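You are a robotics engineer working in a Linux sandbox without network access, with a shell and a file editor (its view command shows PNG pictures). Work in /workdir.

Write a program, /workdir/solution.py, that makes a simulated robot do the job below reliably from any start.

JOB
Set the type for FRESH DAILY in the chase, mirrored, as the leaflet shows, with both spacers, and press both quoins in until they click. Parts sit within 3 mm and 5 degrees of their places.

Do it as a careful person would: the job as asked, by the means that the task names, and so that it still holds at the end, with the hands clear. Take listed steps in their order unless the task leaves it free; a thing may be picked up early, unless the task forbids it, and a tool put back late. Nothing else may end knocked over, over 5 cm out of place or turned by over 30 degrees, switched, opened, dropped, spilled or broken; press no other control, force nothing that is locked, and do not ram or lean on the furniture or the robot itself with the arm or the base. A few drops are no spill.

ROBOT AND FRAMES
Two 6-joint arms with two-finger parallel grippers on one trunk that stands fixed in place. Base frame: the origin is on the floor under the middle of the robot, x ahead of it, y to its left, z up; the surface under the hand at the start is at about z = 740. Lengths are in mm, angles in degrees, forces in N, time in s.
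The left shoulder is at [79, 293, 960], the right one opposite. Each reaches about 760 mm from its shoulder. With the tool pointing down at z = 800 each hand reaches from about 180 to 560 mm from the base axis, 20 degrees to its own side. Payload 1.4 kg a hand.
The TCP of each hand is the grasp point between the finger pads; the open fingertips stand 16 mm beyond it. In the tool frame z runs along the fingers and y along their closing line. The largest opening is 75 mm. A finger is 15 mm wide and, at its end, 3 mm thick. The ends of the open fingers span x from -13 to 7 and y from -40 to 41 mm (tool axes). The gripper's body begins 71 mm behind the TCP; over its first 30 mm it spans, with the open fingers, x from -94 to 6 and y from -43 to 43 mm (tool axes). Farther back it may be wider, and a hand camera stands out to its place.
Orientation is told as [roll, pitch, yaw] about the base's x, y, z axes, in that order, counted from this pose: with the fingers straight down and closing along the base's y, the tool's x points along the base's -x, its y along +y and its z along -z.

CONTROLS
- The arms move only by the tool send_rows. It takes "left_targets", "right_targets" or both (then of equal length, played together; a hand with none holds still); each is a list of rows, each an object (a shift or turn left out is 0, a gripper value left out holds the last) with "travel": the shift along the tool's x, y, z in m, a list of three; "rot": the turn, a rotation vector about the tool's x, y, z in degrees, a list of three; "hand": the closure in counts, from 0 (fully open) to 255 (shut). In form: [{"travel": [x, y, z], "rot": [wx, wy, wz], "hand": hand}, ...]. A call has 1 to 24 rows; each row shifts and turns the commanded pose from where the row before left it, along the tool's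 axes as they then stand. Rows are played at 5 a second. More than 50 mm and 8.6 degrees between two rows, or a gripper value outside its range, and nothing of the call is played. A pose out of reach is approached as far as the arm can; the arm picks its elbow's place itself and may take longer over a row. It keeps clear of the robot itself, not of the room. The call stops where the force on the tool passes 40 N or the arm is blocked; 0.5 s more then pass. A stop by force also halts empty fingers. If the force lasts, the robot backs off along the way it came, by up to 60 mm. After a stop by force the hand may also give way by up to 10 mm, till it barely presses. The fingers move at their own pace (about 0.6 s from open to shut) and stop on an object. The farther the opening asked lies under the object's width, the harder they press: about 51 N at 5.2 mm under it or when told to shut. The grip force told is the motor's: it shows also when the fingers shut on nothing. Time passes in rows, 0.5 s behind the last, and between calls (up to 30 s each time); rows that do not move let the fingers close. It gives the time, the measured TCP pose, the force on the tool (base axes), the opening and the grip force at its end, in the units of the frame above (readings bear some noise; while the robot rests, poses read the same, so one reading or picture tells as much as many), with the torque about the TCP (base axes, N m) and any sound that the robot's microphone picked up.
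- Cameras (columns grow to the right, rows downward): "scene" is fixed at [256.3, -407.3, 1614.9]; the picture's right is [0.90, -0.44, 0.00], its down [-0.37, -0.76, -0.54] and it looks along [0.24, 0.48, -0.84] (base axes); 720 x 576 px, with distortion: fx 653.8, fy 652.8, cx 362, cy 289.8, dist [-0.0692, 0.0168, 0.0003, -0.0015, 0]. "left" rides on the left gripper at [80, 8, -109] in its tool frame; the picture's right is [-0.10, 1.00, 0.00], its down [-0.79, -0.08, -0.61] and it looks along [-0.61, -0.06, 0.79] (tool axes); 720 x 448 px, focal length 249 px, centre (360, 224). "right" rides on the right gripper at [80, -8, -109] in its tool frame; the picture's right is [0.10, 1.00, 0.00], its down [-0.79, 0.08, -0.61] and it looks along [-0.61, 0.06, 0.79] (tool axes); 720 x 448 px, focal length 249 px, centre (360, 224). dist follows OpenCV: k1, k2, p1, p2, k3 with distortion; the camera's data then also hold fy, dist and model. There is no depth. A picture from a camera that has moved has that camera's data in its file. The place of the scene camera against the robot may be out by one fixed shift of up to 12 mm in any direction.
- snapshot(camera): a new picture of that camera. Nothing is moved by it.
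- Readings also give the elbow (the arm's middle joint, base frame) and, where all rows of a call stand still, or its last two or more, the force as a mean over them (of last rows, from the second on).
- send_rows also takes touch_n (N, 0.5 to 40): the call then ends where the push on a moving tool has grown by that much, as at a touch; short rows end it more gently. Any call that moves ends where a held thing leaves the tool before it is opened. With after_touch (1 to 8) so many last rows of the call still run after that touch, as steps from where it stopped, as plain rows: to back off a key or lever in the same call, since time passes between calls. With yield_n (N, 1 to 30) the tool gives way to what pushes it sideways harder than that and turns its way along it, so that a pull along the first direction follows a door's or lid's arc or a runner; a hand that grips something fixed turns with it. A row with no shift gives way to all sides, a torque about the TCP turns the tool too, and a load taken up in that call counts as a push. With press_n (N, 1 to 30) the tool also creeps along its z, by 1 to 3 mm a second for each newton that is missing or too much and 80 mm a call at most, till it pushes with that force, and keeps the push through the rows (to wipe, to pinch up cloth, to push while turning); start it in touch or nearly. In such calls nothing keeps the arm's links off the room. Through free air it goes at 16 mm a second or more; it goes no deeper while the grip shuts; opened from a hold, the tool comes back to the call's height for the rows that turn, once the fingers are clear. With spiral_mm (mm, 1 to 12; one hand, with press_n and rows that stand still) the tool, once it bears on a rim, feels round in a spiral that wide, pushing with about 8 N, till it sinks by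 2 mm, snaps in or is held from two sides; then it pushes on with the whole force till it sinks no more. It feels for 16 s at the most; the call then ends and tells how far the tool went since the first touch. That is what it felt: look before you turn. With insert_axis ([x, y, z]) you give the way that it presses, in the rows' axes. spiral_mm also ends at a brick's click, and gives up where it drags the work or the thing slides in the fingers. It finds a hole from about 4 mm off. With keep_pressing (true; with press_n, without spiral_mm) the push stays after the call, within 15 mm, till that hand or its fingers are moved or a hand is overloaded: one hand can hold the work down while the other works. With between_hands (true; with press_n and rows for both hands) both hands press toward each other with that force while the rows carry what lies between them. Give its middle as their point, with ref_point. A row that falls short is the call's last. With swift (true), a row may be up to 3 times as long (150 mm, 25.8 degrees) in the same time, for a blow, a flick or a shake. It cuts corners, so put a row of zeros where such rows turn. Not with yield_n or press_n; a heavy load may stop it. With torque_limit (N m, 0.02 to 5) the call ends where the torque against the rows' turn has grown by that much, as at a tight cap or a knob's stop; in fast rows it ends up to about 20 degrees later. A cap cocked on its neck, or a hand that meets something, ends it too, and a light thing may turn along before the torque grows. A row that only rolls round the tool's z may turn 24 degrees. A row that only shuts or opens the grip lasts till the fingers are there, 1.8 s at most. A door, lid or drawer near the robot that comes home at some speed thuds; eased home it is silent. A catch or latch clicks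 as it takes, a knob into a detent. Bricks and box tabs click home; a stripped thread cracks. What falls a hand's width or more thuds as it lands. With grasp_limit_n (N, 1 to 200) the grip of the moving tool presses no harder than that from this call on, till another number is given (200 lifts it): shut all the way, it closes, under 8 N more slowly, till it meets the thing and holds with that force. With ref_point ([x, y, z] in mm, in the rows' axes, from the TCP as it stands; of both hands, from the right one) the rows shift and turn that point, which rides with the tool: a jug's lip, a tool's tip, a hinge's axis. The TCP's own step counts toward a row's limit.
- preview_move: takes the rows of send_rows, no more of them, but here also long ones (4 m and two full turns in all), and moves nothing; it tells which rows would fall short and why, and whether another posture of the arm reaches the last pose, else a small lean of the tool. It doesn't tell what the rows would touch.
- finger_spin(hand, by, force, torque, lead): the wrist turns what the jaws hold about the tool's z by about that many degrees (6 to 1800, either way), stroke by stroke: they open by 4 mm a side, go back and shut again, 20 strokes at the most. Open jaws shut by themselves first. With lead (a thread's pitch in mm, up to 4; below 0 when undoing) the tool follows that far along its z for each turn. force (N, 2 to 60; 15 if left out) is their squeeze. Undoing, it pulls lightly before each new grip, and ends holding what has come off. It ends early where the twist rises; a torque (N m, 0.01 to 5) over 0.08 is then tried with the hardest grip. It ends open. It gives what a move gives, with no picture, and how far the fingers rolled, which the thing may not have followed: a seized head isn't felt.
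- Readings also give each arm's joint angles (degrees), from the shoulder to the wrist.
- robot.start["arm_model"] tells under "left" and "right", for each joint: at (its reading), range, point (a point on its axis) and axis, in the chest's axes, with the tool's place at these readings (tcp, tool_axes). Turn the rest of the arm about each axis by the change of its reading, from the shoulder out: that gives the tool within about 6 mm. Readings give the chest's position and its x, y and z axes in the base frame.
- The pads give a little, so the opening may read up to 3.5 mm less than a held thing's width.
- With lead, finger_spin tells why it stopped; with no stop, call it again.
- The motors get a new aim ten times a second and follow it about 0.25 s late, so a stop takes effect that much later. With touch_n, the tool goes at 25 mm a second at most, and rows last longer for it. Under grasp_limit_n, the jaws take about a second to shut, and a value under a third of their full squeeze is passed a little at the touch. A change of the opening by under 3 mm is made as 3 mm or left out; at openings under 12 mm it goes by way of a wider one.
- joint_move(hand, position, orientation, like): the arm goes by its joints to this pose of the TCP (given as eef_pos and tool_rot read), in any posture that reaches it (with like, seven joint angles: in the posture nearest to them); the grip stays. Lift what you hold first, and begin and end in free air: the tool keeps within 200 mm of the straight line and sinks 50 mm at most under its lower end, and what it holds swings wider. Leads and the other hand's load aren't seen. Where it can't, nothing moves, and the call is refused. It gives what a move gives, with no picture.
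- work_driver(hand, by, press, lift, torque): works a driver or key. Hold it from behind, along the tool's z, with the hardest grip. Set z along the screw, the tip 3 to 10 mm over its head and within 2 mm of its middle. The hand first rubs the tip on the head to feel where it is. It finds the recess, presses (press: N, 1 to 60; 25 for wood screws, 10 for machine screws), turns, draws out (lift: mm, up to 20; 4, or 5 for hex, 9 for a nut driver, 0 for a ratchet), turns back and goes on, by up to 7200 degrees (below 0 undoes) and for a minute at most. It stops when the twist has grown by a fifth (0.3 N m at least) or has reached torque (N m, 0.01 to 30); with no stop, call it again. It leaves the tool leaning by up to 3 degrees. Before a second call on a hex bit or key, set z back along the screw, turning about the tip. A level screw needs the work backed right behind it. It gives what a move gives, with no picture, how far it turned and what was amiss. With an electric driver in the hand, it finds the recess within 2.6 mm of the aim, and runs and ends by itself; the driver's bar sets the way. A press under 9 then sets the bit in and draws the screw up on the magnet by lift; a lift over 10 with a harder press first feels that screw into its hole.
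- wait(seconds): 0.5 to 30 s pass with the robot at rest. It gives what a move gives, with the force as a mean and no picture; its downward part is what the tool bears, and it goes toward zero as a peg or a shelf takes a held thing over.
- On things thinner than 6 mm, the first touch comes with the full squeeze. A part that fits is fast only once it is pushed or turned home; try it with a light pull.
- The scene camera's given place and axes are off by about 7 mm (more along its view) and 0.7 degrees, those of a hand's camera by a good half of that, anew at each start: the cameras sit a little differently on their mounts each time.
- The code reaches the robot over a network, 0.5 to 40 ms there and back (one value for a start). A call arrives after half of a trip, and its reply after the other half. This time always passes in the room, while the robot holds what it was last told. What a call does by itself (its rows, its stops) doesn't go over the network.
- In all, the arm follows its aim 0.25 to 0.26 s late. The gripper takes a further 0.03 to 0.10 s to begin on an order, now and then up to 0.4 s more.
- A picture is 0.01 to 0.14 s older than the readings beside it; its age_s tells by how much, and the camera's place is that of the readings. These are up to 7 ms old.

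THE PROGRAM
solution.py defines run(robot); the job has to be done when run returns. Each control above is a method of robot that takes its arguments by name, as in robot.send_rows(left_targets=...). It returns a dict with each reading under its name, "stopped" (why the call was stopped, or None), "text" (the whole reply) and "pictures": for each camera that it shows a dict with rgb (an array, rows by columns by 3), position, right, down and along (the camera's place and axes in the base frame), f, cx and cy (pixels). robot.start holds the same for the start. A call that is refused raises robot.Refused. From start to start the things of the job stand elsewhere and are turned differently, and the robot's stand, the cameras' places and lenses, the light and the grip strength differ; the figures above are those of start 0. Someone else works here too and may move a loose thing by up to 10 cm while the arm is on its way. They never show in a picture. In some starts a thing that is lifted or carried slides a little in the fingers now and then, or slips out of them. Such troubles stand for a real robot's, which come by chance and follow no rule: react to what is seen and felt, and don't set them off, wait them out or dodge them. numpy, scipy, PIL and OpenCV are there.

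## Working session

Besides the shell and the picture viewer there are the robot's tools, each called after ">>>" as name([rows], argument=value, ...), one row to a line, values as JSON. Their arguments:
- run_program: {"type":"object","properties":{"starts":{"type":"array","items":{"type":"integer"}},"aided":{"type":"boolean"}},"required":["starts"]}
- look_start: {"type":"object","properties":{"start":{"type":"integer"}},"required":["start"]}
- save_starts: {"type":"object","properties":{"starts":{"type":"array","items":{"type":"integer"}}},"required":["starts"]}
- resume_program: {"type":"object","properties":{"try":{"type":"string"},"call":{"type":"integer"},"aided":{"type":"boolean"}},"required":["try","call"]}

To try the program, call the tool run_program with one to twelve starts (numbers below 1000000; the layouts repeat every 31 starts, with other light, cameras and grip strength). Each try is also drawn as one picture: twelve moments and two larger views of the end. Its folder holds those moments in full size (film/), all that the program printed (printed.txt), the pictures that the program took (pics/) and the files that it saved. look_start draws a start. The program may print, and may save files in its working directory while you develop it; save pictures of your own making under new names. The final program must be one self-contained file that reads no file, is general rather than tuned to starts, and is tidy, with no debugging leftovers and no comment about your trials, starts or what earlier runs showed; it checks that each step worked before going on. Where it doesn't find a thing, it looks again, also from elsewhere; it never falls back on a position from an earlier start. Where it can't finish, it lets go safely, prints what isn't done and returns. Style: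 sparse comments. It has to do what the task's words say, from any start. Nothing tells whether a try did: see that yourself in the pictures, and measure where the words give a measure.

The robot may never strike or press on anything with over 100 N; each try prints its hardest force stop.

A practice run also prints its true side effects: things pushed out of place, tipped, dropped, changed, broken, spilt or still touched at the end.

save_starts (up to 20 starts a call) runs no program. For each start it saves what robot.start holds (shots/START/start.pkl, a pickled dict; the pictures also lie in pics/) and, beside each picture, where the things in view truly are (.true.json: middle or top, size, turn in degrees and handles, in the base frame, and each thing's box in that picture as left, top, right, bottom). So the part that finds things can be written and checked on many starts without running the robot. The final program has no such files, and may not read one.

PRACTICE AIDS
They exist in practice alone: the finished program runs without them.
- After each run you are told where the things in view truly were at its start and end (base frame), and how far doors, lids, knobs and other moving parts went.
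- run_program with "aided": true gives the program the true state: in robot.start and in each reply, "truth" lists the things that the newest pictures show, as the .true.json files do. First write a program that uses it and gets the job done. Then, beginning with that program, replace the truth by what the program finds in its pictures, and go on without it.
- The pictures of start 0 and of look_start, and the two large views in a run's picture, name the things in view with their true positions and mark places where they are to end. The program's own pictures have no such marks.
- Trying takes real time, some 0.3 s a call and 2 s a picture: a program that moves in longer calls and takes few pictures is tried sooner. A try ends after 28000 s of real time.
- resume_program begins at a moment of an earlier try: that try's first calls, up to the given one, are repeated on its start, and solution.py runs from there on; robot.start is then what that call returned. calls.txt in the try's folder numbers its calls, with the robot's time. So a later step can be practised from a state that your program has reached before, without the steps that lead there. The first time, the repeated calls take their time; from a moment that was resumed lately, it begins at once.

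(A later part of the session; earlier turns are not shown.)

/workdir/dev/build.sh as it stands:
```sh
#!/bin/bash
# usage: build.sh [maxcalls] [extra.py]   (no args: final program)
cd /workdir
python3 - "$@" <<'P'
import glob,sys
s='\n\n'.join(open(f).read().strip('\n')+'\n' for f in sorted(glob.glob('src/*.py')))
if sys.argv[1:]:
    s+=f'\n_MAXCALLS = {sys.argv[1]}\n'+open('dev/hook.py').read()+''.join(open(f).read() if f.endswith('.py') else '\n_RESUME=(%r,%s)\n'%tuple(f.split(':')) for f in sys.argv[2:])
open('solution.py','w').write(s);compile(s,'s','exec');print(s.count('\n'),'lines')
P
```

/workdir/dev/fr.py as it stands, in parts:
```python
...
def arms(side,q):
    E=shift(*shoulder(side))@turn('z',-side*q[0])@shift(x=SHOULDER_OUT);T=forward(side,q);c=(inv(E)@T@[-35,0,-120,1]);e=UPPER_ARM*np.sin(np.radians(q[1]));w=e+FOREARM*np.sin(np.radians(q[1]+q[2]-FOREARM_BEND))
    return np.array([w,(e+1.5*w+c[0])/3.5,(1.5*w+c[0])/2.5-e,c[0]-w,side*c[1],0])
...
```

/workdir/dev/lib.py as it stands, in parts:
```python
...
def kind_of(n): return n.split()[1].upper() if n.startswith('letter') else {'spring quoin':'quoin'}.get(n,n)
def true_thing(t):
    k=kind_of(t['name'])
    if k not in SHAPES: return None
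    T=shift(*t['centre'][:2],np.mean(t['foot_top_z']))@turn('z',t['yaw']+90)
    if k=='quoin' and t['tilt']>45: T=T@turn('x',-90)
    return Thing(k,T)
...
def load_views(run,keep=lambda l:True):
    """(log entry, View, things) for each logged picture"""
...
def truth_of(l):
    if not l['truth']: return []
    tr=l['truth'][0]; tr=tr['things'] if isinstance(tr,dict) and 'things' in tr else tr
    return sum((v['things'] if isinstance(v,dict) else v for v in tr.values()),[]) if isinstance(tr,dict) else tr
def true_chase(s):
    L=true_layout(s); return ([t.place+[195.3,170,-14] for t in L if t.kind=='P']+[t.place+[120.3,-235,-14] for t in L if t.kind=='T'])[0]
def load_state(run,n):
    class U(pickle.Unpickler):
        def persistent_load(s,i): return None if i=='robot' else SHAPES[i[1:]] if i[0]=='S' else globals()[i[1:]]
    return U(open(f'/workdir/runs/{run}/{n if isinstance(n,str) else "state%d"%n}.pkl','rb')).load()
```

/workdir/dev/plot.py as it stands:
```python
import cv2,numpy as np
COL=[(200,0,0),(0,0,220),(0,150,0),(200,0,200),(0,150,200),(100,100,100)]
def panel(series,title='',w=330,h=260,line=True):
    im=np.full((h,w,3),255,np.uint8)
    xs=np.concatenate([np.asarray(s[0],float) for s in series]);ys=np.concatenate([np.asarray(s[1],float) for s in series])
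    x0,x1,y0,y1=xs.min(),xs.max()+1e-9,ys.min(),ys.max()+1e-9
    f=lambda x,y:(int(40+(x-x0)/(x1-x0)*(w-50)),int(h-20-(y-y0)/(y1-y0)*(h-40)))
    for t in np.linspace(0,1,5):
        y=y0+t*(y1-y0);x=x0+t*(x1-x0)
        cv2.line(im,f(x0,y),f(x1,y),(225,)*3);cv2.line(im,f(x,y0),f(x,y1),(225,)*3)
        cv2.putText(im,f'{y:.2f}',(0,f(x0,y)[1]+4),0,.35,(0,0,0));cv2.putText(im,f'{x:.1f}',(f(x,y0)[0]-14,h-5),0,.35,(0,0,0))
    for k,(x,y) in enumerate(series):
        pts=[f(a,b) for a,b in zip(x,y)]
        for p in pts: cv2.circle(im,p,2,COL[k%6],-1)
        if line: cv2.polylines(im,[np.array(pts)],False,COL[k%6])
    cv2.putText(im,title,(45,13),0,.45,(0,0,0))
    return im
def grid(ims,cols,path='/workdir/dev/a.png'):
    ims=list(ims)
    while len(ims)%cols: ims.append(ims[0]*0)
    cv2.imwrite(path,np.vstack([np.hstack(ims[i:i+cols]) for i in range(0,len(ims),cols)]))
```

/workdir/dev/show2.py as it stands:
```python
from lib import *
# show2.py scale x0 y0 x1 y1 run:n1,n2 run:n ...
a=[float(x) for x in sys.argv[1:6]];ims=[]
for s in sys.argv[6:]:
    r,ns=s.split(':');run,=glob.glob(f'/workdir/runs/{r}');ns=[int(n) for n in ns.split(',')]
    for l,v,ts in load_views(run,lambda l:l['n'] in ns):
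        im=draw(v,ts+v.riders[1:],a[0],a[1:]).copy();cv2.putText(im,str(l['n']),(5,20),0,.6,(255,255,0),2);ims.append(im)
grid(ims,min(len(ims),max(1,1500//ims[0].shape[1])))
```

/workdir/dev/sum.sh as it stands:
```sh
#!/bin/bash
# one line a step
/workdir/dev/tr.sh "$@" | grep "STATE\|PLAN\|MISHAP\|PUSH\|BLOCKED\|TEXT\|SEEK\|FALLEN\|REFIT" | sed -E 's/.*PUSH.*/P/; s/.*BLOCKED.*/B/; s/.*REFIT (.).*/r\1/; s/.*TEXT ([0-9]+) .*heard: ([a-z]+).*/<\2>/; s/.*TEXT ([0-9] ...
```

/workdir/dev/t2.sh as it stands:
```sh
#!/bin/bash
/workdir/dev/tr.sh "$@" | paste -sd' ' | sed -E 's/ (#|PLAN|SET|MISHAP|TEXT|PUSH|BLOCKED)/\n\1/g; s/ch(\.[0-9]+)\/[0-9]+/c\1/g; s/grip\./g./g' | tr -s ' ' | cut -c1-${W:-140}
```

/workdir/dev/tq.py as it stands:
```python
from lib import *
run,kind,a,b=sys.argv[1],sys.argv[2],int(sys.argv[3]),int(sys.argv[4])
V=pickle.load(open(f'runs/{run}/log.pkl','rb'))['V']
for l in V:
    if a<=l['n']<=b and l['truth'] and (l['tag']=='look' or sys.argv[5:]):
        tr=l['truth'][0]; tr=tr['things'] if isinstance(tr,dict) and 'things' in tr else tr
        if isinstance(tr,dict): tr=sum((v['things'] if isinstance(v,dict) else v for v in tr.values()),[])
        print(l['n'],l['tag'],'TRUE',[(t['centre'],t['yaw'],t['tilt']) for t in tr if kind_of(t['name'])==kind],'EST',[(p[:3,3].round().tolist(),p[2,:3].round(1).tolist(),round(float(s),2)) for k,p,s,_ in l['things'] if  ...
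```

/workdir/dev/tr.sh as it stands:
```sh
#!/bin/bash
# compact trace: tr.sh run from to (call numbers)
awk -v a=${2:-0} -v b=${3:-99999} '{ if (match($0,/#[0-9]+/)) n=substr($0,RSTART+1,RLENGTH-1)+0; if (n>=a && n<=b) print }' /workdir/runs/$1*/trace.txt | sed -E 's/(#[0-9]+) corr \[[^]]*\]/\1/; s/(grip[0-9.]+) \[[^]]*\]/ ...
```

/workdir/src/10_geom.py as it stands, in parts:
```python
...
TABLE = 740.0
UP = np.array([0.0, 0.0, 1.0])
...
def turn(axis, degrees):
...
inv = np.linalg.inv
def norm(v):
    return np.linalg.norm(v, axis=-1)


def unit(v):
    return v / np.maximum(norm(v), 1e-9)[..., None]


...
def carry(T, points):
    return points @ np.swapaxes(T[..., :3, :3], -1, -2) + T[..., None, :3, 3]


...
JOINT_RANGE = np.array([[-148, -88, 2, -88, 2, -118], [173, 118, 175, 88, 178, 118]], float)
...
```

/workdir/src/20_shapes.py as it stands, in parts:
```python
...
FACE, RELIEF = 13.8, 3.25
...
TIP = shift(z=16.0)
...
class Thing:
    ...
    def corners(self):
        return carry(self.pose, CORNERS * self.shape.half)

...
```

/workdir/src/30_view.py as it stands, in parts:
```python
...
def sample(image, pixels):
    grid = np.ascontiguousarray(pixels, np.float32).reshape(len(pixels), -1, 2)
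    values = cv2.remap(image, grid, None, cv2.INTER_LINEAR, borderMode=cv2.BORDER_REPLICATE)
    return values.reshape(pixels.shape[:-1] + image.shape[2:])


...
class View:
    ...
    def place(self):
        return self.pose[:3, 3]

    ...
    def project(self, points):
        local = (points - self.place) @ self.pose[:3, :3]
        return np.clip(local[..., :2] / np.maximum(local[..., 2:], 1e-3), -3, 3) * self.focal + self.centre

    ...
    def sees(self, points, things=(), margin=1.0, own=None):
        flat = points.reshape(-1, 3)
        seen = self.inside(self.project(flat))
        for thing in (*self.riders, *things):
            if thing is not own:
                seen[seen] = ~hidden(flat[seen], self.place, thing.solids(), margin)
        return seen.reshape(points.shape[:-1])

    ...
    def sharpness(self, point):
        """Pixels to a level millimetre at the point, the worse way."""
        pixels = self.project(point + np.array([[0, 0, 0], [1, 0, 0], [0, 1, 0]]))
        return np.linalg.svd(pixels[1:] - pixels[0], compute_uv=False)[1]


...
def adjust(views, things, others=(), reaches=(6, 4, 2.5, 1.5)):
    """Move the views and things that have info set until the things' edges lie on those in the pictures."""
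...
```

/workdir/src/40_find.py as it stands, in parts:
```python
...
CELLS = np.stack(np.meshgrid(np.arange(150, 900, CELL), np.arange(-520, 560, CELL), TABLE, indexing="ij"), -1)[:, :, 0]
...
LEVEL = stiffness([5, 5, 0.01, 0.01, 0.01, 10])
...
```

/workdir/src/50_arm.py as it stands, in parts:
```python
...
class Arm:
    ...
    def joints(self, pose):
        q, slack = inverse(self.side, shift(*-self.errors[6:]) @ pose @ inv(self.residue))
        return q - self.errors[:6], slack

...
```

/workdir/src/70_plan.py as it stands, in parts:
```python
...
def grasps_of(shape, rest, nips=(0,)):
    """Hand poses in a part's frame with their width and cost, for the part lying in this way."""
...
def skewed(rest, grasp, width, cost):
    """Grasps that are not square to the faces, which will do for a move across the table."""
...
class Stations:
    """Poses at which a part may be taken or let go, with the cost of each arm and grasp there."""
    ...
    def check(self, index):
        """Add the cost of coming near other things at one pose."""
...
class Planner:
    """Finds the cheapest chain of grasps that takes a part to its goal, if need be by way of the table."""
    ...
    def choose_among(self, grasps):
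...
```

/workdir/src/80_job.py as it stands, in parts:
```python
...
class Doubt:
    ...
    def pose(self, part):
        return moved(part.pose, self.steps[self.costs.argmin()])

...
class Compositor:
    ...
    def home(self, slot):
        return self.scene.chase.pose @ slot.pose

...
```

View /workdir/runs/033_start206/film.png

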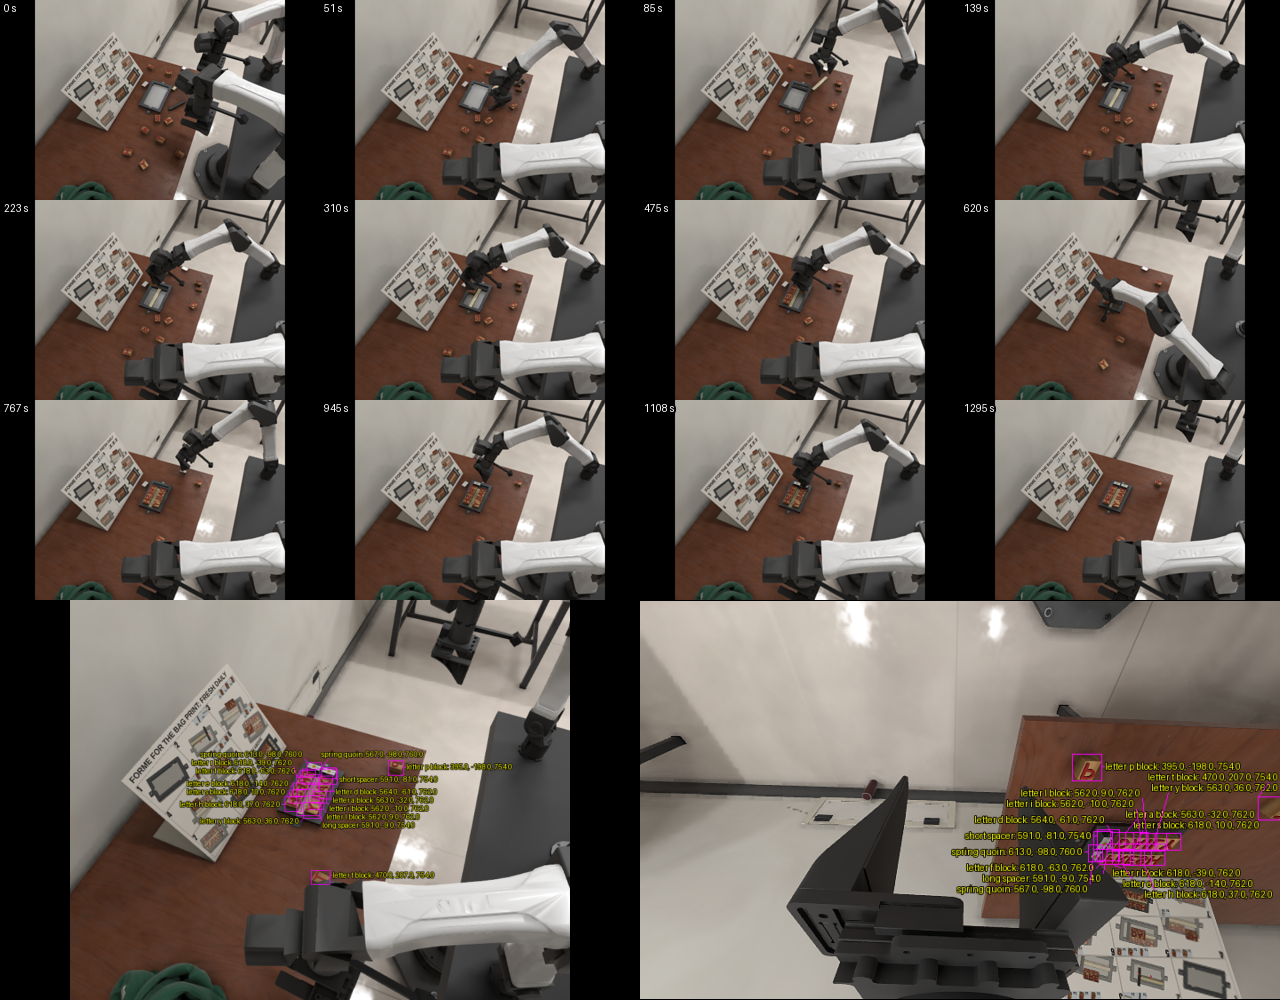

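```bash
cd /workdir && cat > dev/tsym.py <<'E'
from lib import *
acc={k:[] for k in 'SHI'}; side={k:[[],[]] for k in 'SHI'}
G=np.stack(np.meshgrid(np.arange(-20,20.01,.125),np.arange(-16,16.01,.125),0.0),-1)[:,:,0]
W=np.stack(np.meshgrid(0.0,np.arange(-20,20.01,.125),np.arange(16,-16.01,-.125),indexing='ij'),-1)[0].transpose(1,0,2)
for run in sorted(glob.glob('runs/032*')):
    def keep(l): return l['tag']=='look' and l['truth'] and any(t[0] in 'SHI' and t[2]>.75 and norm(t[1][:3,3]-l['pose'][:3,3])<190 for t in l['things'][l['nforme']:])
    for l,v,ts in load_views(run,keep):
        for t,(k,T,s,n) in list(zip(ts,l['things']))[l['nforme']:]:
            if k in 'SHI' and s>.75 and norm(t.place-v.place)<190 and v.sees(t.corners()).all():
                tr=[x for x in truth_of(l) if kind_of(x['name'])==k]
                if not tr: continue
                if true_thing(tr[0]).pose[:3,0]@T[:3,0]<0: T=T@turn('z',180)
                ray=unit(v.place-t.place)@T[:3,:3]
                if ray[2]>.85: acc[k].append(sample(v.image,v.project(carry(T,G+FACE*UP))))
                if abs(ray[0])>.4: side[k][int(ray[0]>0)].append(sample(v.image,v.project(carry(T,W+[18*np.sign(ray[0]),0,0]))))
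rows=[]
for k in 'SHI':
    print(k,len(acc[k]),[len(s) for s in side[k]])
    a=np.mean(acc[k],0); z=lambda s:np.mean(s,0) if s else a*0
    rows.append(np.hstack([a,a[::-1,::-1],z(side[k][0]),z(side[k][1])]))
cv2.imwrite('dev/a.png',np.vstack(rows)[...,::-1].clip(0,255).astype(np.uint8))
E
python3 dev/tsym.py; bash dev/build.sh 260
```

```text
S 4 [2, 1]
H 4 [3, 2]
I 3 [0, 4]
2236 lines
```

View /workdir/dev/a.png

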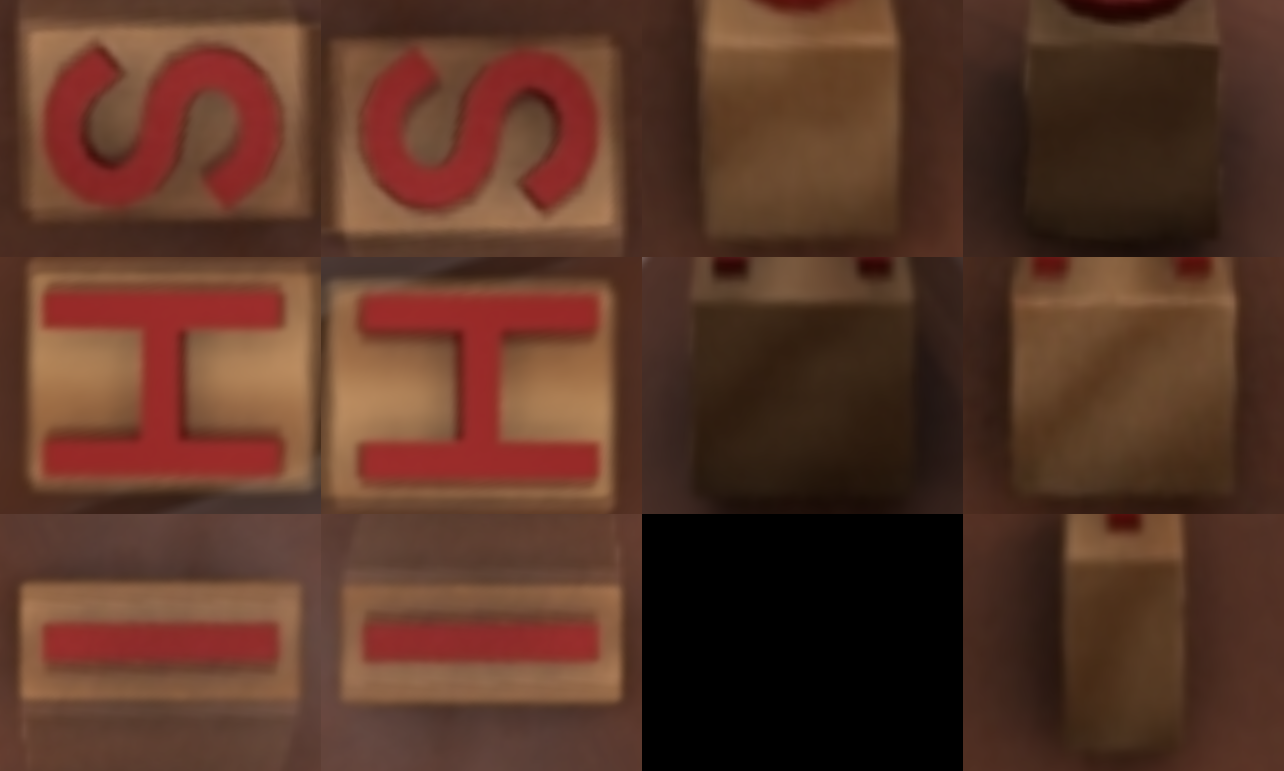

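>>> run_program(starts=[206,210], aided=true)

```text
start 206: the program ran to its end; ended at 279 s after 260 calls; force stops 0; side effects: none; picture: runs/034_start206/film.png
truly, at the start (base frame, mm): letter f block middle [704.0, -215.0, 754.0], turned 79.0 degrees; letter r block middle [559.0, 189.0, 754.0], turned 78.0 degrees; letter e block middle [583.0, -211.0, 754.0], turned -77.0 degrees; letter s block middle [525.0, 106.0, 754.0], turned 20.0 degrees; letter h block middle [586.0, 320.0, 754.0], turned 98.0 degrees; letter d block middle [378.0, -36.0, 754.0], turned -24.0 degrees; letter a block middle [469.0, 99.0, 754.0], turned 143.0 degrees; letter i block middle [378.0, -156.0, 754.0], turned 95.0 degrees; letter l block middle [361.0, 238.0, 754.0], turned 75.0 degrees; letter y block middle [494.0, 344.0, 754.0], turned -120.0 degrees; long spacer middle [495.0, -166.0, 746.0], turned -110.0 degrees; short spacer middle [462.0, -12.0, 746.0], turned -38.0 degrees; spring quoin middle [681.0, -80.0, 749.0], turned -13.0 degrees; spring quoin middle [502.0, -284.0, 749.0], turned -103.0 degrees; letter p block middle [395.0, -198.0, 754.0], turned -90.0 degrees; letter t block middle [470.0, 207.0, 754.0], turned -96.0 degrees
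truly, at the end (base frame, mm): letter f block middle [618.0, -64.0, 762.0], turned -90.0 degrees; letter r block middle [559.0, 189.0, 754.0], turned 78.0 degrees; letter e block middle [583.0, -211.0, 754.0], turned -77.0 degrees; letter s block middle [525.0, 106.0, 754.0], turned 20.0 degrees; letter h block middle [586.0, 320.0, 754.0], turned 98.0 degrees; letter d block middle [378.0, -36.0, 754.0], turned -24.0 degrees; letter a block middle [469.0, 99.0, 754.0], turned 143.0 degrees; letter i block middle [378.0, -156.0, 754.0], turned 95.0 degrees; letter l block middle [361.0, 238.0, 754.0], turned 75.0 degrees; letter y block middle [494.0, 344.0, 754.0], turned -120.0 degrees; long spacer middle [587.0, -9.0, 754.0], turned -93.0 degrees; short spacer middle [589.0, -82.0, 754.0], turned -90.0 degrees; spring quoin middle [693.0, -65.0, 749.0], turned -9.0 degrees; spring quoin middle [502.0, -284.0, 749.0], turned -103.0 degrees; letter t block middle [470.0, 207.0, 754.0], turned -96.0 degrees; leaflet middle [829.0, 48.0, 873.0], turned -90.0 degrees
Trying again: quoin is no longer where it was
Trying again: quoin is no longer where it was
Trying again: quoin was not gripped by its faces
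stopped by limit
cpu 23

start 210: the program ran to its end; ended at 294 s after 260 calls; force stops 0; side effects: none; picture: runs/034_start210/film.png
truly, at the start (base frame, mm): letter f block middle [708.0, -268.0, 754.0], turned -74.0 degrees; letter r block middle [387.0, 219.0, 754.0], turned -38.0 degrees; letter e block middle [508.0, 23.0, 754.0], turned 150.0 degrees; letter s block middle [431.0, 119.0, 754.0], turned 136.0 degrees; letter h block middle [576.0, 182.0, 754.0], turned 80.0 degrees; letter d block middle [571.0, 254.0, 754.0], turned 107.0 degrees; letter a block middle [371.0, 21.0, 754.0], turned 69.0 degrees; letter i block middle [430.0, 22.0, 754.0], turned 85.0 degrees; letter l block middle [519.0, 88.0, 754.0], turned -22.0 degrees; letter y block middle [647.0, 148.0, 754.0], turned -24.0 degrees; long spacer middle [403.0, -130.0, 746.0], turned 14.0 degrees; short spacer middle [569.0, -273.0, 746.0], turned 82.0 degrees; spring quoin middle [520.0, -177.0, 749.0], turned -49.0 degrees; spring quoin middle [503.0, -99.0, 749.0], turned 25.0 degrees; letter p block middle [395.0, -198.0, 754.0], turned -90.0 degrees; letter t block middle [470.0, 207.0, 754.0], turned -96.0 degrees
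truly, at the end (base frame, mm): letter f block middle [616.0, -64.0, 762.0], turned -90.0 degrees; letter r block middle [618.0, -40.0, 762.0], turned -90.0 degrees; letter e block middle [616.0, -15.0, 762.0], turned -90.0 degrees; letter s block middle [431.0, 119.0, 754.0], turned 136.0 degrees; letter h block middle [576.0, 182.0, 754.0], turned 80.0 degrees; letter d block middle [571.0, 254.0, 754.0], turned 107.0 degrees; letter a block middle [371.0, 21.0, 754.0], turned 69.0 degrees; letter i block middle [430.0, 22.0, 754.0], turned 85.0 degrees; letter l block middle [519.0, 88.0, 754.0], turned -22.0 degrees; letter y block middle [647.0, 148.0, 754.0], turned -24.0 degrees; long spacer middle [584.0, -9.0, 754.0], turned -95.0 degrees; short spacer middle [590.0, -82.0, 754.0], turned 90.0 degrees; spring quoin middle [520.0, -177.0, 749.0], turned -49.0 degrees; spring quoin middle [503.0, -99.0, 749.0], turned 25.0 degrees; letter t block middle [470.0, 207.0, 754.0], turned -96.0 degrees; letter p block middle [395.0, -198.0, 754.0], turned -90.0 degrees
Trying again: the picture does not show what it should
stopped by limit
cpu 21
```

```bash
cd /workdir && W=200 dev/sum.sh 034_start206; dev/t2.sh 034_start206 130 230 | cut -c1-200; python3 dev/tq.py 034_start206 quoin 100 260 | cut -c1-220; W=200 dev/sum.sh 034_start210 | head -6; dev/t2.sh 034_start210 20 45 | cut -c1-200
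```

```text
2 
22 short spacer rw14 20>20 442,-10>574,-72 SEEK-SEAT s True 
67 long spacer rw18 -20>-20/12 484,-161>570, SEEK-SEAT l True 
129 ASIDE quoin rw44 48>48 661,-67>450,-130 !! step quoin is no longer where it was 
140 ASIDE quoin rw42 48>48 660,-67>640,-160 !! step quoin is no longer where it was 
151 ASIDE quoin rw44 48>48 659,-66>450,-130 !! step quoin was not gripped by its faces 
172 SEEK quoin [659.6 -67.8 749] FALLEN 181 None 
181 F rw22 48>48 695,-199>450,-130 ; rw22 41>41 450,-130>600,-52 
210 F rw22 41>41 450,-128>600,-52 
214 
214 F rw22 41>41 450,-120>600,-52 
250 R lw36 0>0 527,196>380,150 ; rw26 41>41 380,150>599,-28

#132 look right t=143 corr [-3.2 4.6 .4 .5 .4 .6] q7 F7 c8 n 14 
#136 c.68 steer miss .5 [.1 -1.2 .4 -.1 .3 0] 
MISHAP in step quoin is no longer where it was 
#140 look right t=151 corr [.5 -1.5 -.3 -.1 .2 -.2] q7 F7 c8 n 14
SET s[-1.3 -54.1 -.7]7 l[-3.2 19.3 -2.9]8 STATE 140
PLAN ASIDE quoin right w42 tilt 48/0>48/0 from [660.1 -67.6 749] to [640 -160 749.] 
#143 look right t=154 corr [0 -.9 .2 .5 .1 0] q6 F6 c9 n 14 
#147 c.85 steer miss .6 [-1.2 1.2 -1.8 0 -.3 .3] 
MISHAP in step quoin is no longer where it was 
#151 look right t=161 corr [-.6 .7 -1.1 0 .2 0] q7 F6 c9 n 14
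SET s[-1.3 -54.3 .2]5 l[-3.1 19.3 -2.7]9 STATE 151
PLAN ASIDE quoin right w44 tilt 48/0>48/0 from [659.4 -66.8 749] to [450 -130 749.] 
#154 look right t=165 corr [-.7 1.3 .8 .2 .4 0] q8 F6 c9 n 14 
#158 c.77 jog [0 .5 0 0 .5 .2] [.1 .3 -.2 .1 .5 .2] 
#160 c.76 steer miss .7 [.6 -1.1 -3 -.1 .6 .1] 
#162 c.60 jog [0 0 0 .6 .7 .1] [0 -.2 .2 .6 .7 .1] 
#164 c.58 steer miss 1.0 [.9 -.8 -1.1 .1 -.4 -.1] 
MISHAP in step quoin was not gripped by its faces 
#172 look right t=180 corr [.5 -1.2 .3 -.3 0 -.5] F7 c8 n 13
SET s[-1.3 -54 -.6]7 l[-3.2 19.6 -2.8]9 STATE 172 SEEK quoin [659.6 -67.8 749] 
#175 look right t=183 corr [1.2 -2.9 -.7 -.3 -.8 -.3] S7 T7 A7 q5 E8 R6 c9 n 13 
#178 look right t=187 corr [.9 .8 .4 0 -.6 .1] D8 E7 F8 c8 n 13 
#181 look right t=191 corr [-.1 -1.2 -1 .1 -.6 0] S7 A7 q5 E8 R7 c9 n 13 FALLEN 181 None STATE 181
PLAN F right w22 tilt 48/0>48/0 from [695.2 -199 753.8] to [450 -130 753.8] ; right w22 tilt 41/0>41/0 from [450 -130 753.8] to [600.9 -52.7
#184 look right t=197 corr [-1 1.8 1 .2 .4 .6] F8 c9 n 13 
#188 c.92 steer miss .6 [1 -.1 2.5 .1 -.4 -.5] 
#190 c.31 jog [0 0 0 .4 -.3 -.5] [0 .1 -.3 .8 -.3 -.7] 
#192 c.73 jog [0 0 0 -.4 -.3 .2] [-.1 -.1 .2 -.6 -.3 0] 
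#194 c.81 steer miss .9 [-.3 -.2 -1 .2 .4 .4] 
#198 look right t=212 corr [1.7 -1.3 -1.5 .3 -1.2 0] P7 I8 c8 n 12 g.60 at [-126.1 -105.9 32.6 -1.2 -.9 116.8] 
#200 c.65 g.61 at [-125.1 -103.2 -.1 -.6 -.5 116.7] steer miss .6 [-2.4 -.5 -.9 -.1 .7 -.1] 
#202 c.58 g.63 at [-126.5 -113 -6.5 -1.2 0 115.2] 
#204 c.57 g.59 at [-126.8 -105 -8.1 -.1 -.1 116.5] steer miss .3 [-.7 1.4 .1 0 .1 .2] 
#210 look right t=223 corr [1.1 3.1 -1.8 -.9 -.3 -1] P7 I6 F6 c6 n 13 STATE 210
PLAN F right w22 tilt 41/0>41/0 from [450.3 -128.2 753.8] to [600.9 -52.7 761.8] 
#214 look right t=232 corr [1 1.5 .7 -.1 -.7 .4] I7 F8 c8 n 12 STATE 214 STATE 214
PLAN F right w22 tilt 41/0>41/0 from [450.5 -120.3 753.8] to [600.9 -52.7 761.8] 
#217 look right t=234 corr [1.9 1 .6 -.2 -.7 -.1] I7 F8 c7 n 12 
#221 c.62 steer miss .3 [-.1 .6 1.3 .1 .2 -.3] 
#223 c.68 steer miss .6 [-.6 .5 -.7 0 -.3 .1] 
#228 look right t=248 corr [-2.2 .4 -.6 .1 -.1 .5] c9 n 11 g.59 at [24.4 -35.4 41.3 -.1 .4 .4] 
#230 c.87 g.60 at [23.8 -36.8 16.8 -.6 .7 0] jog [0 0 0 -.9 0 .1] [0 -.1 .1 -.7 -.1 .1]
125 look TRUE [([681.0, -80.0, 749.0], -13.0, 90), ([502.0, -284.0, 749.0], -103.0, 90)] EST [([498.0, -277.0, 749.0], [-0.0, 1.0, -0.0], 0.54), ([662.0, -65.0, 749.0], [0.0, -1.0, 0.0], 0.6)]
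129 look TRUE [([681.0, -80.0, 749.0], -13.0, 90), ([502.0, -284.0, 749.0], -103.0, 90)] EST [([498.0, -277.0, 749.0], [-0.0, 1.0, -0.0], 0.54), ([662.0, -67.0, 749.0], [0.0, -1.0, -0.0], 0.67)]
132 look TRUE [([681.0, -80.0, 749.0], -13.0, 90), ([502.0, -284.0, 749.0], -103.0, 90)] EST [([498.0, -277.0, 749.0], [-0.0, 1.0, -0.0], 0.54), ([660.0, -67.0, 749.0], [-0.0, -1.0, -0.0], 0.72)]
140 look TRUE [([681.0, -80.0, 749.0], -13.0, 90), ([502.0, -284.0, 749.0], -103.0, 90)] EST [([498.0, -277.0, 749.0], [-0.0, 1.0, -0.0], 0.54), ([660.0, -68.0, 749.0], [-0.0, -1.0, -0.0], 0.71)]
143 look TRUE [([681.0, -80.0, 749.0], -13.0, 90), ([502.0, -284.0, 749.0], -103.0, 90)] EST [([498.0, -277.0, 749.0], [-0.0, 1.0, -0.0], 0.54), ([659.0, -67.0, 749.0], [-0.0, -1.0, -0.0], 0.62)]
151 look TRUE [([681.0, -80.0, 749.0], -13.0, 90), ([502.0, -284.0, 749.0], -103.0, 90)] EST [([498.0, -277.0, 749.0], [-0.0, 1.0, -0.0], 0.54), ([659.0, -67.0, 749.0], [-0.0, -1.0, -0.0], 0.65)]
154 look TRUE [([681.0, -80.0, 749.0], -13.0, 90), ([502.0, -284.0, 749.0], -103.0, 90)] EST [([498.0, -277.0, 749.0], [-0.0, 1.0, -0.0], 0.54), ([660.0, -68.0, 749.0], [-0.0, -1.0, -0.0], 0.77)]
172 look TRUE [([693.0, -65.0, 749.0], -9.0, 90), ([502.0, -284.0, 749.0], -103.0, 90)] EST [([498.0, -277.0, 749.0], [-0.0, 1.0, -0.0], 0.54)]
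175 look TRUE [([693.0, -65.0, 749.0], -9.0, 90), ([502.0, -284.0, 749.0], -103.0, 90)] EST [([498.0, -278.0, 749.0], [-0.0, 1.0, -0.0], 0.55)]
178 look TRUE [([693.0, -65.0, 749.0], -9.0, 90), ([502.0, -284.0, 749.0], -103.0, 90)] EST [([498.0, -278.0, 749.0], [-0.0, 1.0, -0.0], 0.55)]
181 look TRUE [([693.0, -65.0, 749.0], -9.0, 90), ([502.0, -284.0, 749.0], -103.0, 90)] EST [([498.0, -277.0, 749.0], [-0.0, 1.0, -0.0], 0.51)]
184 look TRUE [([693.0, -65.0, 749.0], -9.0, 90), ([502.0, -284.0, 749.0], -103.0, 90)] EST [([498.0, -277.0, 749.0], [-0.0, 1.0, -0.0], 0.51)]
198 look TRUE [([693.0, -65.0, 749.0], -9.0, 90), ([502.0, -284.0, 749.0], -103.0, 90)] EST [([498.0, -277.0, 749.0], [-0.0, 1.0, -0.0], 0.51)]
210 look TRUE [([693.0, -65.0, 749.0], -9.0, 90), ([502.0, -284.0, 749.0], -103.0, 90)] EST [([498.0, -277.0, 749.0], [-0.0, 1.0, -0.0], 0.51)]
214 look TRUE [([693.0, -65.0, 749.0], -9.0, 90), ([502.0, -284.0, 749.0], -103.0, 90)] EST [([498.0, -277.0, 749.0], [-0.0, 1.0, -0.0], 0.51)]
217 look TRUE [([693.0, -65.0, 749.0], -9.0, 90), ([502.0, -284.0, 749.0], -103.0, 90)] EST [([498.0, -277.0, 749.0], [-0.0, 1.0, -0.0], 0.51)]
228 look TRUE [([693.0, -65.0, 749.0], -9.0, 90), ([502.0, -284.0, 749.0], -103.0, 90)] EST [([498.0, -277.0, 749.0], [-0.0, 1.0, -0.0], 0.51)]
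250 look TRUE [([693.0, -65.0, 749.0], -9.0, 90), ([502.0, -284.0, 749.0], -103.0, 90)] EST [([498.0, -277.0, 749.0], [-0.0, 1.0, -0.0], 0.51)]
254 look TRUE [([693.0, -65.0, 749.0], -9.0, 90), ([502.0, -284.0, 749.0], -103.0, 90)] EST [([498.0, -277.0, 749.0], [-0.0, 1.0, -0.0], 0.51)]

2 
22 short spacer rw14 20>20 570,-259>579,-67 SEEK-SEAT s True 
63 long spacer lw18 -20>-20/8 395,-127>575,5 SEEK-SEAT l True 
108 F rw22 48>48 709,-245>606,-47 
144 R rw26 41>41 357,220>604,-23 

#20 look left t=30 corr [4.8 2.9 -2.8 .7 -.2 .1] L8 T9 S9 I9 P8 q7 q7 s6 H8 D8 E8 c9 n 14 
#22 look left t=33 corr [5.4 -4.7 -.2 -.2 -.5 0] L8 S8 I9 R8 P8 A8 E8 c10 n 14 STATE 22
PLAN short spacer right w14 tilt 20/0>20/0 from [570.3 -259 746.5] to [579.7 -67.5 754.5] 
#26 look right t=42 corr [2.3 2.3 1.4 .9 -.3 .1] q6 q5 s8 c10 n 14 
#30 c.90 jog [0 -.4 0 -.1 1 0] [.1 -.1 0 0 .9 .1] 
#32 c.90 steer miss .8 [2.2 -.5 3.1 .9 -.3 .2] 
#34 c.89 jog [0 -.4 0 -.5 .5 .1] [0 -.1 -.1 -.7 .4 .2] 
#36 c.89 jog [0 -.3 0 0 .4 0] [0 -.1 0 0 .2 0] 
#38 c.91 jog [0 -.2 0 0 0 -.3] [0 -.1 0 0 0 -.1] 
#40 c.89 steer miss 1.2 [-.3 -.3 1.4 .8 .5 0] 
#44 look right t=57 corr [-3.2 1.3 -.8 .3 .1 0] L7 q5 q5 H7 E6 Y8 c9 n 14 g.86 at [-2.9 -52.7 39 .5 .2 .2]
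```

```bash
cd /workdir && python3 dev/show2.py 2 210 90 510 330 034_start206:132,136,164,172,178,184 >/dev/null 2>&1; grep -n "" runs/034_start206/calls.txt | sed -n 163,172p | cut -c1-200; grep -n MISHAP -B4 runs/034_start210/trace.txt | cut -c1-200
```

```text
163:163 172.8 s send_rows
164:164 172.8 s snapshot
165:165 173.5 s send_rows
166:166 174.6 s send_rows
167:167 175.3 s send_rows
168:168 176.4 s send_rows
169:169 178.4 s send_rows
170:170 179.1 s send_rows
171:171 179.8 s send_rows
172:172 179.8 s snapshot
165-    #228 corr [ 0.8  0.7  1.  -0.  -0.   0.1] ch0.79/248 grip0.55 [-0.1 -0.1  0.4] at [26.1 16.4 10.2  0.1  1.3  0.5] F [-7.  5.  3.]
166-      jog [0.  0.7 0.  0.  0.  0. ] [0.  0.7 0.  0.  0.  0. ]
167-    #230 corr [-0.1  0.1 -0.7 -0.1  0.1  0. ] ch0.85/237 grip0.48 [-0.1 -0.  -0.4] at [24.1 17.8  2.3  0.4  1.6  0.6] F [-4.  4.  2.]
168-      jog [ 0.   0.   0.  -1.3 -0.3 -0.5] [-0.1 -0.1 -0.1 -1.  -0.2 -0.7]
169:  MISHAP in track the picture does not show what it should
```

View /workdir/dev/a.png

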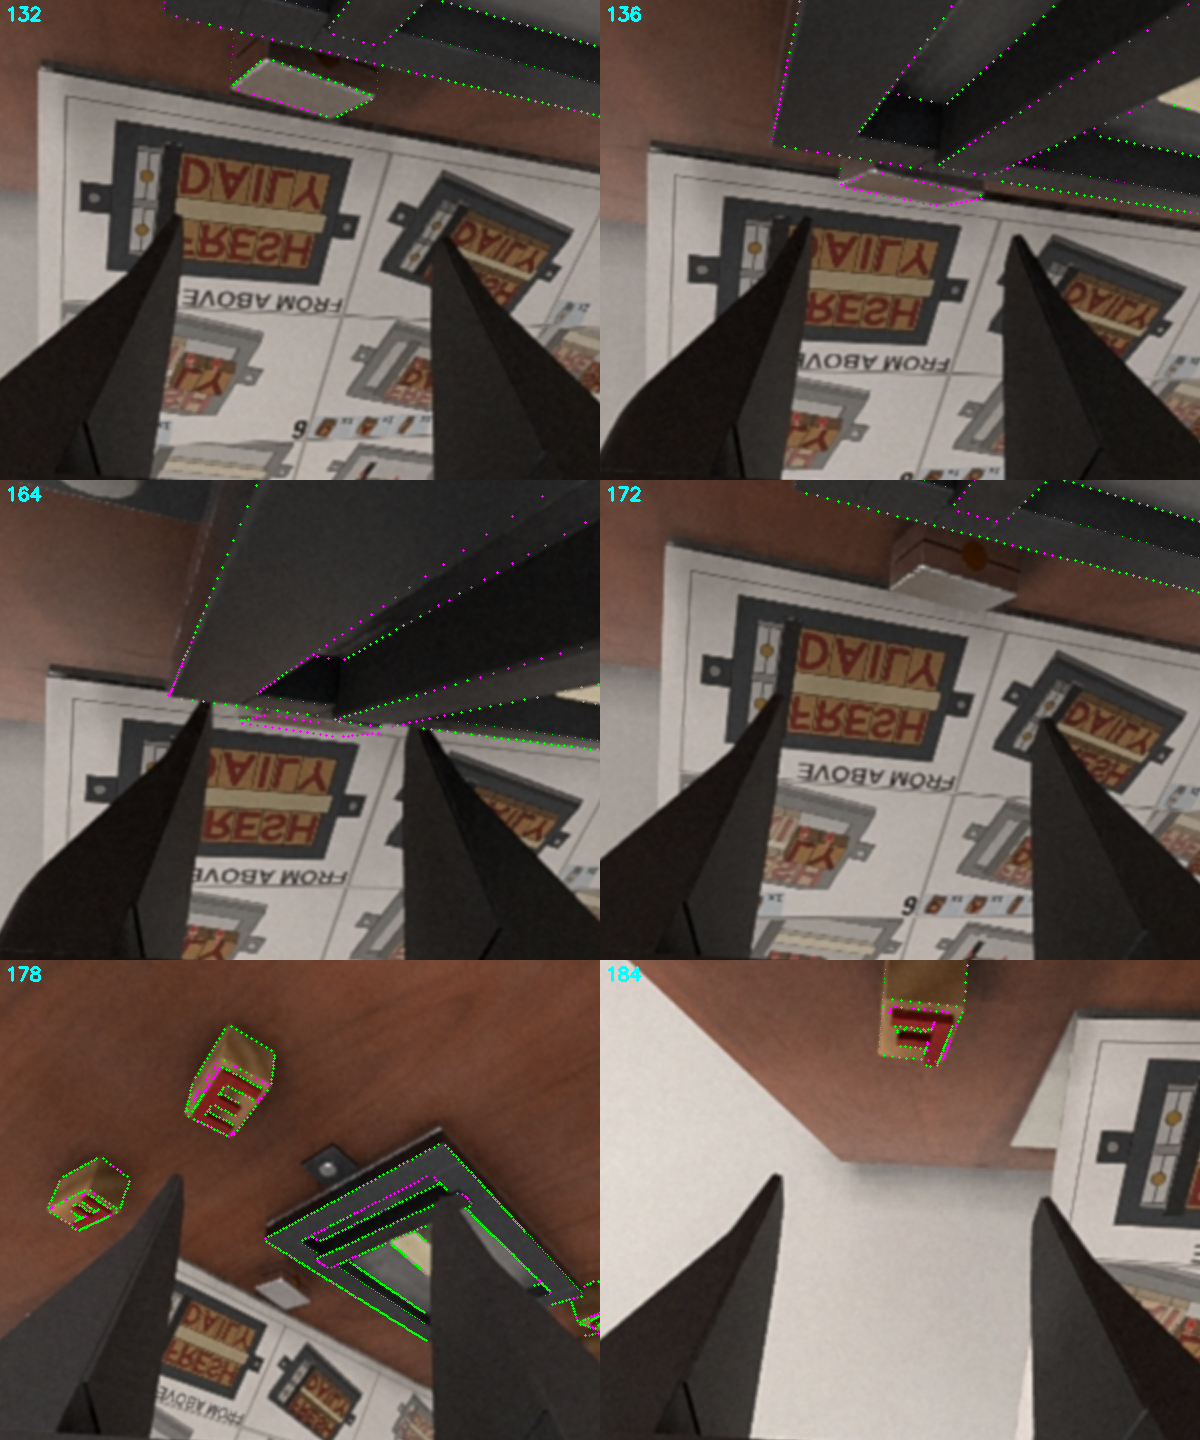

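```bash
cd /workdir && bash dev/build.sh && cat > dev/t206.py <<'E'
from lib import *
V=pickle.load(open('runs/034_start206/log.pkl','rb'))['V']
for l in V:
    if l['n']<172 and l['nforme']:
        C=l['things'][0][1]
        q=[(carry(inv(C),T[:3,3])[0,:2],round(float(s),2),round(n),round(np.degrees(np.arcsin(unit(l['pose'][:3,3]-T[:3,3])[2])))) for k,T,s,n in l['things'] if k=='quoin' and T[0,3]>600]
        if l['tag']=='look' or l['n']>130: print(l['n'],l['tag'],q)
c=load_state('034_start206',129); sc=c.scene
part=max((t for t in sc.loose if t.kind=='quoin'),key=lambda t:t.place[0])
p=Planner(sc,c.arms,part,c.home(c.slots[2])); rest=p.rests[0]
base=list(grasps_of(part.shape,rest)); G=[(0,g) for g in base]
for g in base: G+=[((9,9,18,18,27,27,-9,-9,-18,-18)[i],s) for i,s in enumerate(skewed(rest,*g))]
p.choose_among([g for _,g in G]); st=Stations(p,[(0,part.pose,0,14)]); c0=st.costs.copy(); st.check(0)
A=np.array([a for a,_ in G])
for a in (0,9,18,27,-9,-18):
  for k in (0,1):
    tot=np.where(A==a,c0[k,0]+p.prices[k],np.inf)
    for i in np.argsort(tot)[:3]:
        if np.isfinite(tot[i]):
            T=part.pose@p.grasps[i]
            print(a,c.arms[k].name,'tilt',round(np.degrees(np.arctan2(-T[2,0],-T[2,2]))),'w',p.widths[i],'tip',(T@TIP)[:3,3]-part.place,'price %.1f strain %.1f checked %.1f'%(p.prices[k,i],c0[k,0,i],st.costs[k,0,i]),'slack %.0f'%c.arms[k].joints(T)[1],c.arms[k].joints(T)[0].round())
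print(JOINT_RANGE, sc.walls[0].pose@[-40,0,-170,1])
a,_=load_state('034_start206','fallen181'); kind,views,known,relief,seeds=a
for x in range(640,720,8): print(x,sample(relief,np.array([[x,y] for y in range(-90,-10,10)],float)-CELLS[0,0,:2])-TABLE)
E
python3 dev/t206.py
```

```text
2145 lines
8 look []
10 look []
12 look []
16 look []
18 look []
20 look []
22 look []
26 look []
40 look []
64 look [(array([ 87.27, -52.32]), 0.68, 35, 29)]
67 look [(array([ 87.27, -52.32]), 0.68, 35, 31)]
71 look [(array([ 87.27, -52.32]), 0.68, 35, 42)]
83 look [(array([ 88.22, -51.06]), 0.6, 50, 51)]
125 look [(array([ 88.22, -51.06]), 0.6, 50, 51)]
129 look [(array([ 87.48, -53.21]), 0.67, 33, 36)]
132 look [(array([ 86.14, -53.18]), 0.72, 47, 27)]
136 track [(array([ 86.14, -53.18]), 0.1, 44, 16)]
140 look [(array([ 85.91, -53.35]), 0.71, 46, 26)]
143 look [(array([ 84.85, -52.79]), 0.62, 44, 25)]
147 track [(array([ 84.85, -52.79]), 0.11, 42, 18)]
151 look [(array([ 85.22, -52.54]), 0.65, 46, 28)]
154 look [(array([ 85.38, -53.52]), 0.77, 46, 27)]
158 track [(array([ 85.38, -53.52]), 0.23, 44, 18)]
160 track [(array([ 85.38, -53.52]), 0.21, 44, 17)]
162 track [(array([ 85.38, -53.52]), 0.21, 44, 11)]
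164 track [(array([ 85.38, -53.52]), 0.21, 44, 11)]
9 right tilt 48 w 40 tip [-1.13  0.18  1.01] price 5.9 strain 11.0 checked inf slack 15 [ 24.  76.  43.  18. 109.  16.]
9 right tilt 48 w 40 tip [ 1.76 -0.29  6.01] price 6.1 strain 12.3 checked inf slack 13 [ 23.  76.  41.  20. 109.  16.]
9 right tilt 48 w 40 tip [ 3.02 -0.49  1.01] price 5.1 strain 14.3 checked inf slack 12 [ 23.  77.  40.  20. 109.  16.]
18 right tilt 48 w 42 tip [-1.13  0.18  1.01] price 9.7 strain 3.7 checked inf slack 23 [ 22.  73.  50.  13. 102.   8.]
18 right tilt 48 w 42 tip [ 1.76 -0.29  6.01] price 9.9 strain 4.9 checked inf slack 21 [ 22.  73.  48.  14. 102.   8.]
18 right tilt 48 w 42 tip [ 3.02 -0.49  1.01] price 8.9 strain 6.9 checked inf slack 20 [ 22.  74.  47.  14. 101.   8.]
27 right tilt 48 w 44 tip [ 1.76 -0.29  6.01] price 15.0 strain 1.6 checked 3.2 slack 24 [20. 72. 51. 12. 94.  1.]
27 right tilt 48 w 44 tip [-1.13  0.18  1.01] price 14.9 strain 2.3 checked inf slack 27 [20. 72. 53. 10. 94.  1.]
27 right tilt 48 w 44 tip [ 3.02 -0.49  1.01] price 14.0 strain 3.3 checked inf slack 23 [20. 73. 50. 12. 94.  1.]
-9 right tilt 48 w 40 tip [-1.13  0.18  1.01] price 9.9 strain 4.5 checked inf slack 23 [ 23.  73.  50.  13. 107.  21.]
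-9 right tilt 48 w 40 tip [ 1.76 -0.29  6.01] price 10.0 strain 5.3 checked inf slack 21 [ 22.  73.  48.  14. 106.  21.]
-9 right tilt 48 w 40 tip [ 3.02 -0.49  1.01] price 9.0 strain 7.6 checked inf slack 20 [ 22.  74.  47.  14. 106.  20.]
-18 right tilt 49 w 42 tip [ 1.76 -0.29  6.01] price 17.7 strain 2.4 checked inf slack 35 [20. 69. 58.  5. 96. 18.]
-18 right tilt 42 w 42 tip [-1.99  0.32  0.54] price 17.9 strain 8.6 checked inf slack 17 [19. 75. 45. 19. 93. 20.]
-18 right tilt 42 w 42 tip [ 2.16 -0.35  0.54] price 17.0 strain 12.1 checked inf slack 13 [19. 76. 41. 21. 93. 20.]
[[-148.  -88.    2.  -88.    2. -118.]
 [ 173.  118.  175.   88.  178.  118.]] [709.23  55.17 740.     1.  ]
640 [0. 0. 0. 0. 0. 0. 0. 0.]
648 [0. 0. 0. 0. 0. 0. 0. 0.]
656 [0. 0. 0. 0. 0. 0. 0. 0.]
664 [0. 0. 0. 0. 0. 0. 0. 0.]
672 [0. 0. 0. 0. 0. 0. 0. 0.]
680 [0. 0. 0. 0. 0. 0. 0. 0.]
688 [0. 0. 0. 0. 0. 0. 0. 0.]
696 [0. 0. 0. 0. 0. 0. 0. 0.]
704 [0. 0. 0. 0. 0. 0. 0. 0.]
712 [0. 0. 0. 0. 0. 0. 0. 0.]
```

```bash
cd /workdir && cat > dev/tbias2.py <<'E'
from lib import *
from multiprocessing import Pool
def job(run):
    out=[]; c=true_chase(int(run.split('start')[1]))
    def keep(l): return l['tag']=='look' and l['truth'] and l['nforme'] and l['things'][0][2]>.7 and l['things'][0][3]>150 and (l['n']<330)
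    for l,v,ts in load_views(run,keep):
        for t,(k,T,s,n) in list(zip(ts,l['things']))[l['nforme']:]:
            if 'spacer' in k or s<.55 or norm(t.place-ts[0].place)>170 or v.sharpness(t.place)<.5 or not v.sees(t.corners()).all(): continue
            t.info=LEVEL; adjust([v],[t],ts,(2.5,1.5))
            p=carry(inv(ts[0].pose),t.place)[0]; eye=carry(inv(ts[0].pose),v.place)[0]
            tr=[np.array(x['centre'])-c for x in truth_of(l) if kind_of(x['name'])==k]
            if not tr: continue
            e=min((p-x for x in tr),key=norm); d=unit((p-eye)[:2])
            if norm(e)<10: out.append((run[5:],k,norm((p-eye)[:2])/(eye-p)[2],e[:2]@d,p[:2]@d,t.pose[2,2]))
    return out
runs=[r for r in sorted(glob.glob('runs/0[23]*')) if r>='runs/027' and os.path.exists(r+'/log.pkl') and '031' not in r]
with Pool(2) as p: rows=sum(p.map(job,runs),[])
for name,f in (('quoin',lambda r:r[1]=='quoin' and r[5]<.5),('letters',lambda r:r[1]!='quoin')):
    R=np.array([r[2:5] for r in rows if f(r)])
    for a,b in ((0,.4),(.4,.8),(.8,1.2),(1.2,1.6),(1.6,2),(2,4)):
        m=(R[:,0]>a)&(R[:,0]<=b)
        if m.any(): print(name,a,b,m.sum(),R[m,1].mean().round(2),R[m,1].std().round(2),R[m,2].mean().round())
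for run in ('034_start206','029_start144','030_start51'):
    print(run,[(r[1][0],round(float(r[2]),1),round(float(r[3]),1)) for r in rows if r[0]==run and r[2]>.8])
E
python3 dev/tbias2.py; python3 dev/show2.py 6 300 95 420 165 034_start206:132,154 >/dev/null; python3 - <<'E'
import pickle,sys
sys.path.insert(0,'dev')
from lib import *
V=pickle.load(open('runs/034_start206/log.pkl','rb'))['V']
for l in V:
    if l['n']==132: print([t for t in truth_of(l) if 'quoin' in t['name']])
E
```

```text
quoin 0 0.4 7 0.3 0.66 97.0
quoin 0.4 0.8 38 -0.98 0.96 -52.0
quoin 0.8 1.2 39 -1.71 0.97 -8.0
quoin 1.2 1.6 21 -1.81 1.33 52.0
quoin 1.6 2 17 -3.92 1.0 83.0
quoin 2 4 3 -4.44 1.46 52.0
letters 0 0.4 16 0.15 0.37 -44.0
letters 0.4 0.8 150 0.29 0.39 -16.0
letters 0.8 1.2 142 0.26 0.49 4.0
letters 1.2 1.6 95 0.18 0.55 59.0
letters 1.6 2 33 0.08 0.67 56.0
letters 2 4 18 0.1 0.82 100.0
034_start206 [('S', 0.8, 0.7), ('S', 0.9, 0.4), ('q', 0.8, -2.6), ('q', 2.0, -4.7), ('q', 2.0, -5.0), ('q', 2.2, -5.9), ('q', 1.9, -5.5), ('q', 2.0, -5.5), ('S', 1.3, 0.7), ('F', 1.6, 0.2), ('F', 1.6, 1.8)]
029_start144 [('S', 0.8, 0.8), ('S', 0.9, 0.1), ('q', 1.5, -2.3), ('q', 1.7, -4.0), ('q', 1.8, -2.9), ('q', 1.6, -3.8), ('q', 1.6, -3.9), ('q', 1.5, -2.4), ('q', 1.8, -3.4), ('q', 1.7, -3.1), ('q', 1.7, -3.2)]
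030_start51 [('S', 0.8, 0.7), ('S', 0.9, 1.0), ('q', 0.8, -3.0), ('q', 1.8, -4.6), ('q', 1.8, -4.6), ('q', 1.9, -5.7), ('S', 1.1, 0.7), ('F', 1.4, 0.9)]
[{'name': 'spring quoin', 'centre': [681.0, -80.0, 749.0], 'size': [18.0, 38.0, 24.0], 'yaw': -13.0, 'tilt': 90, 'foot_top_z': [740.0, 758.0]}, {'name': 'spring quoin', 'centre': [502.0, -284.0, 749.0], 'size': [18.0, 38.0, 24.0], 'yaw': -103.0, 'tilt': 90, 'foot_top_z': [740.0, 758.0]}]
```

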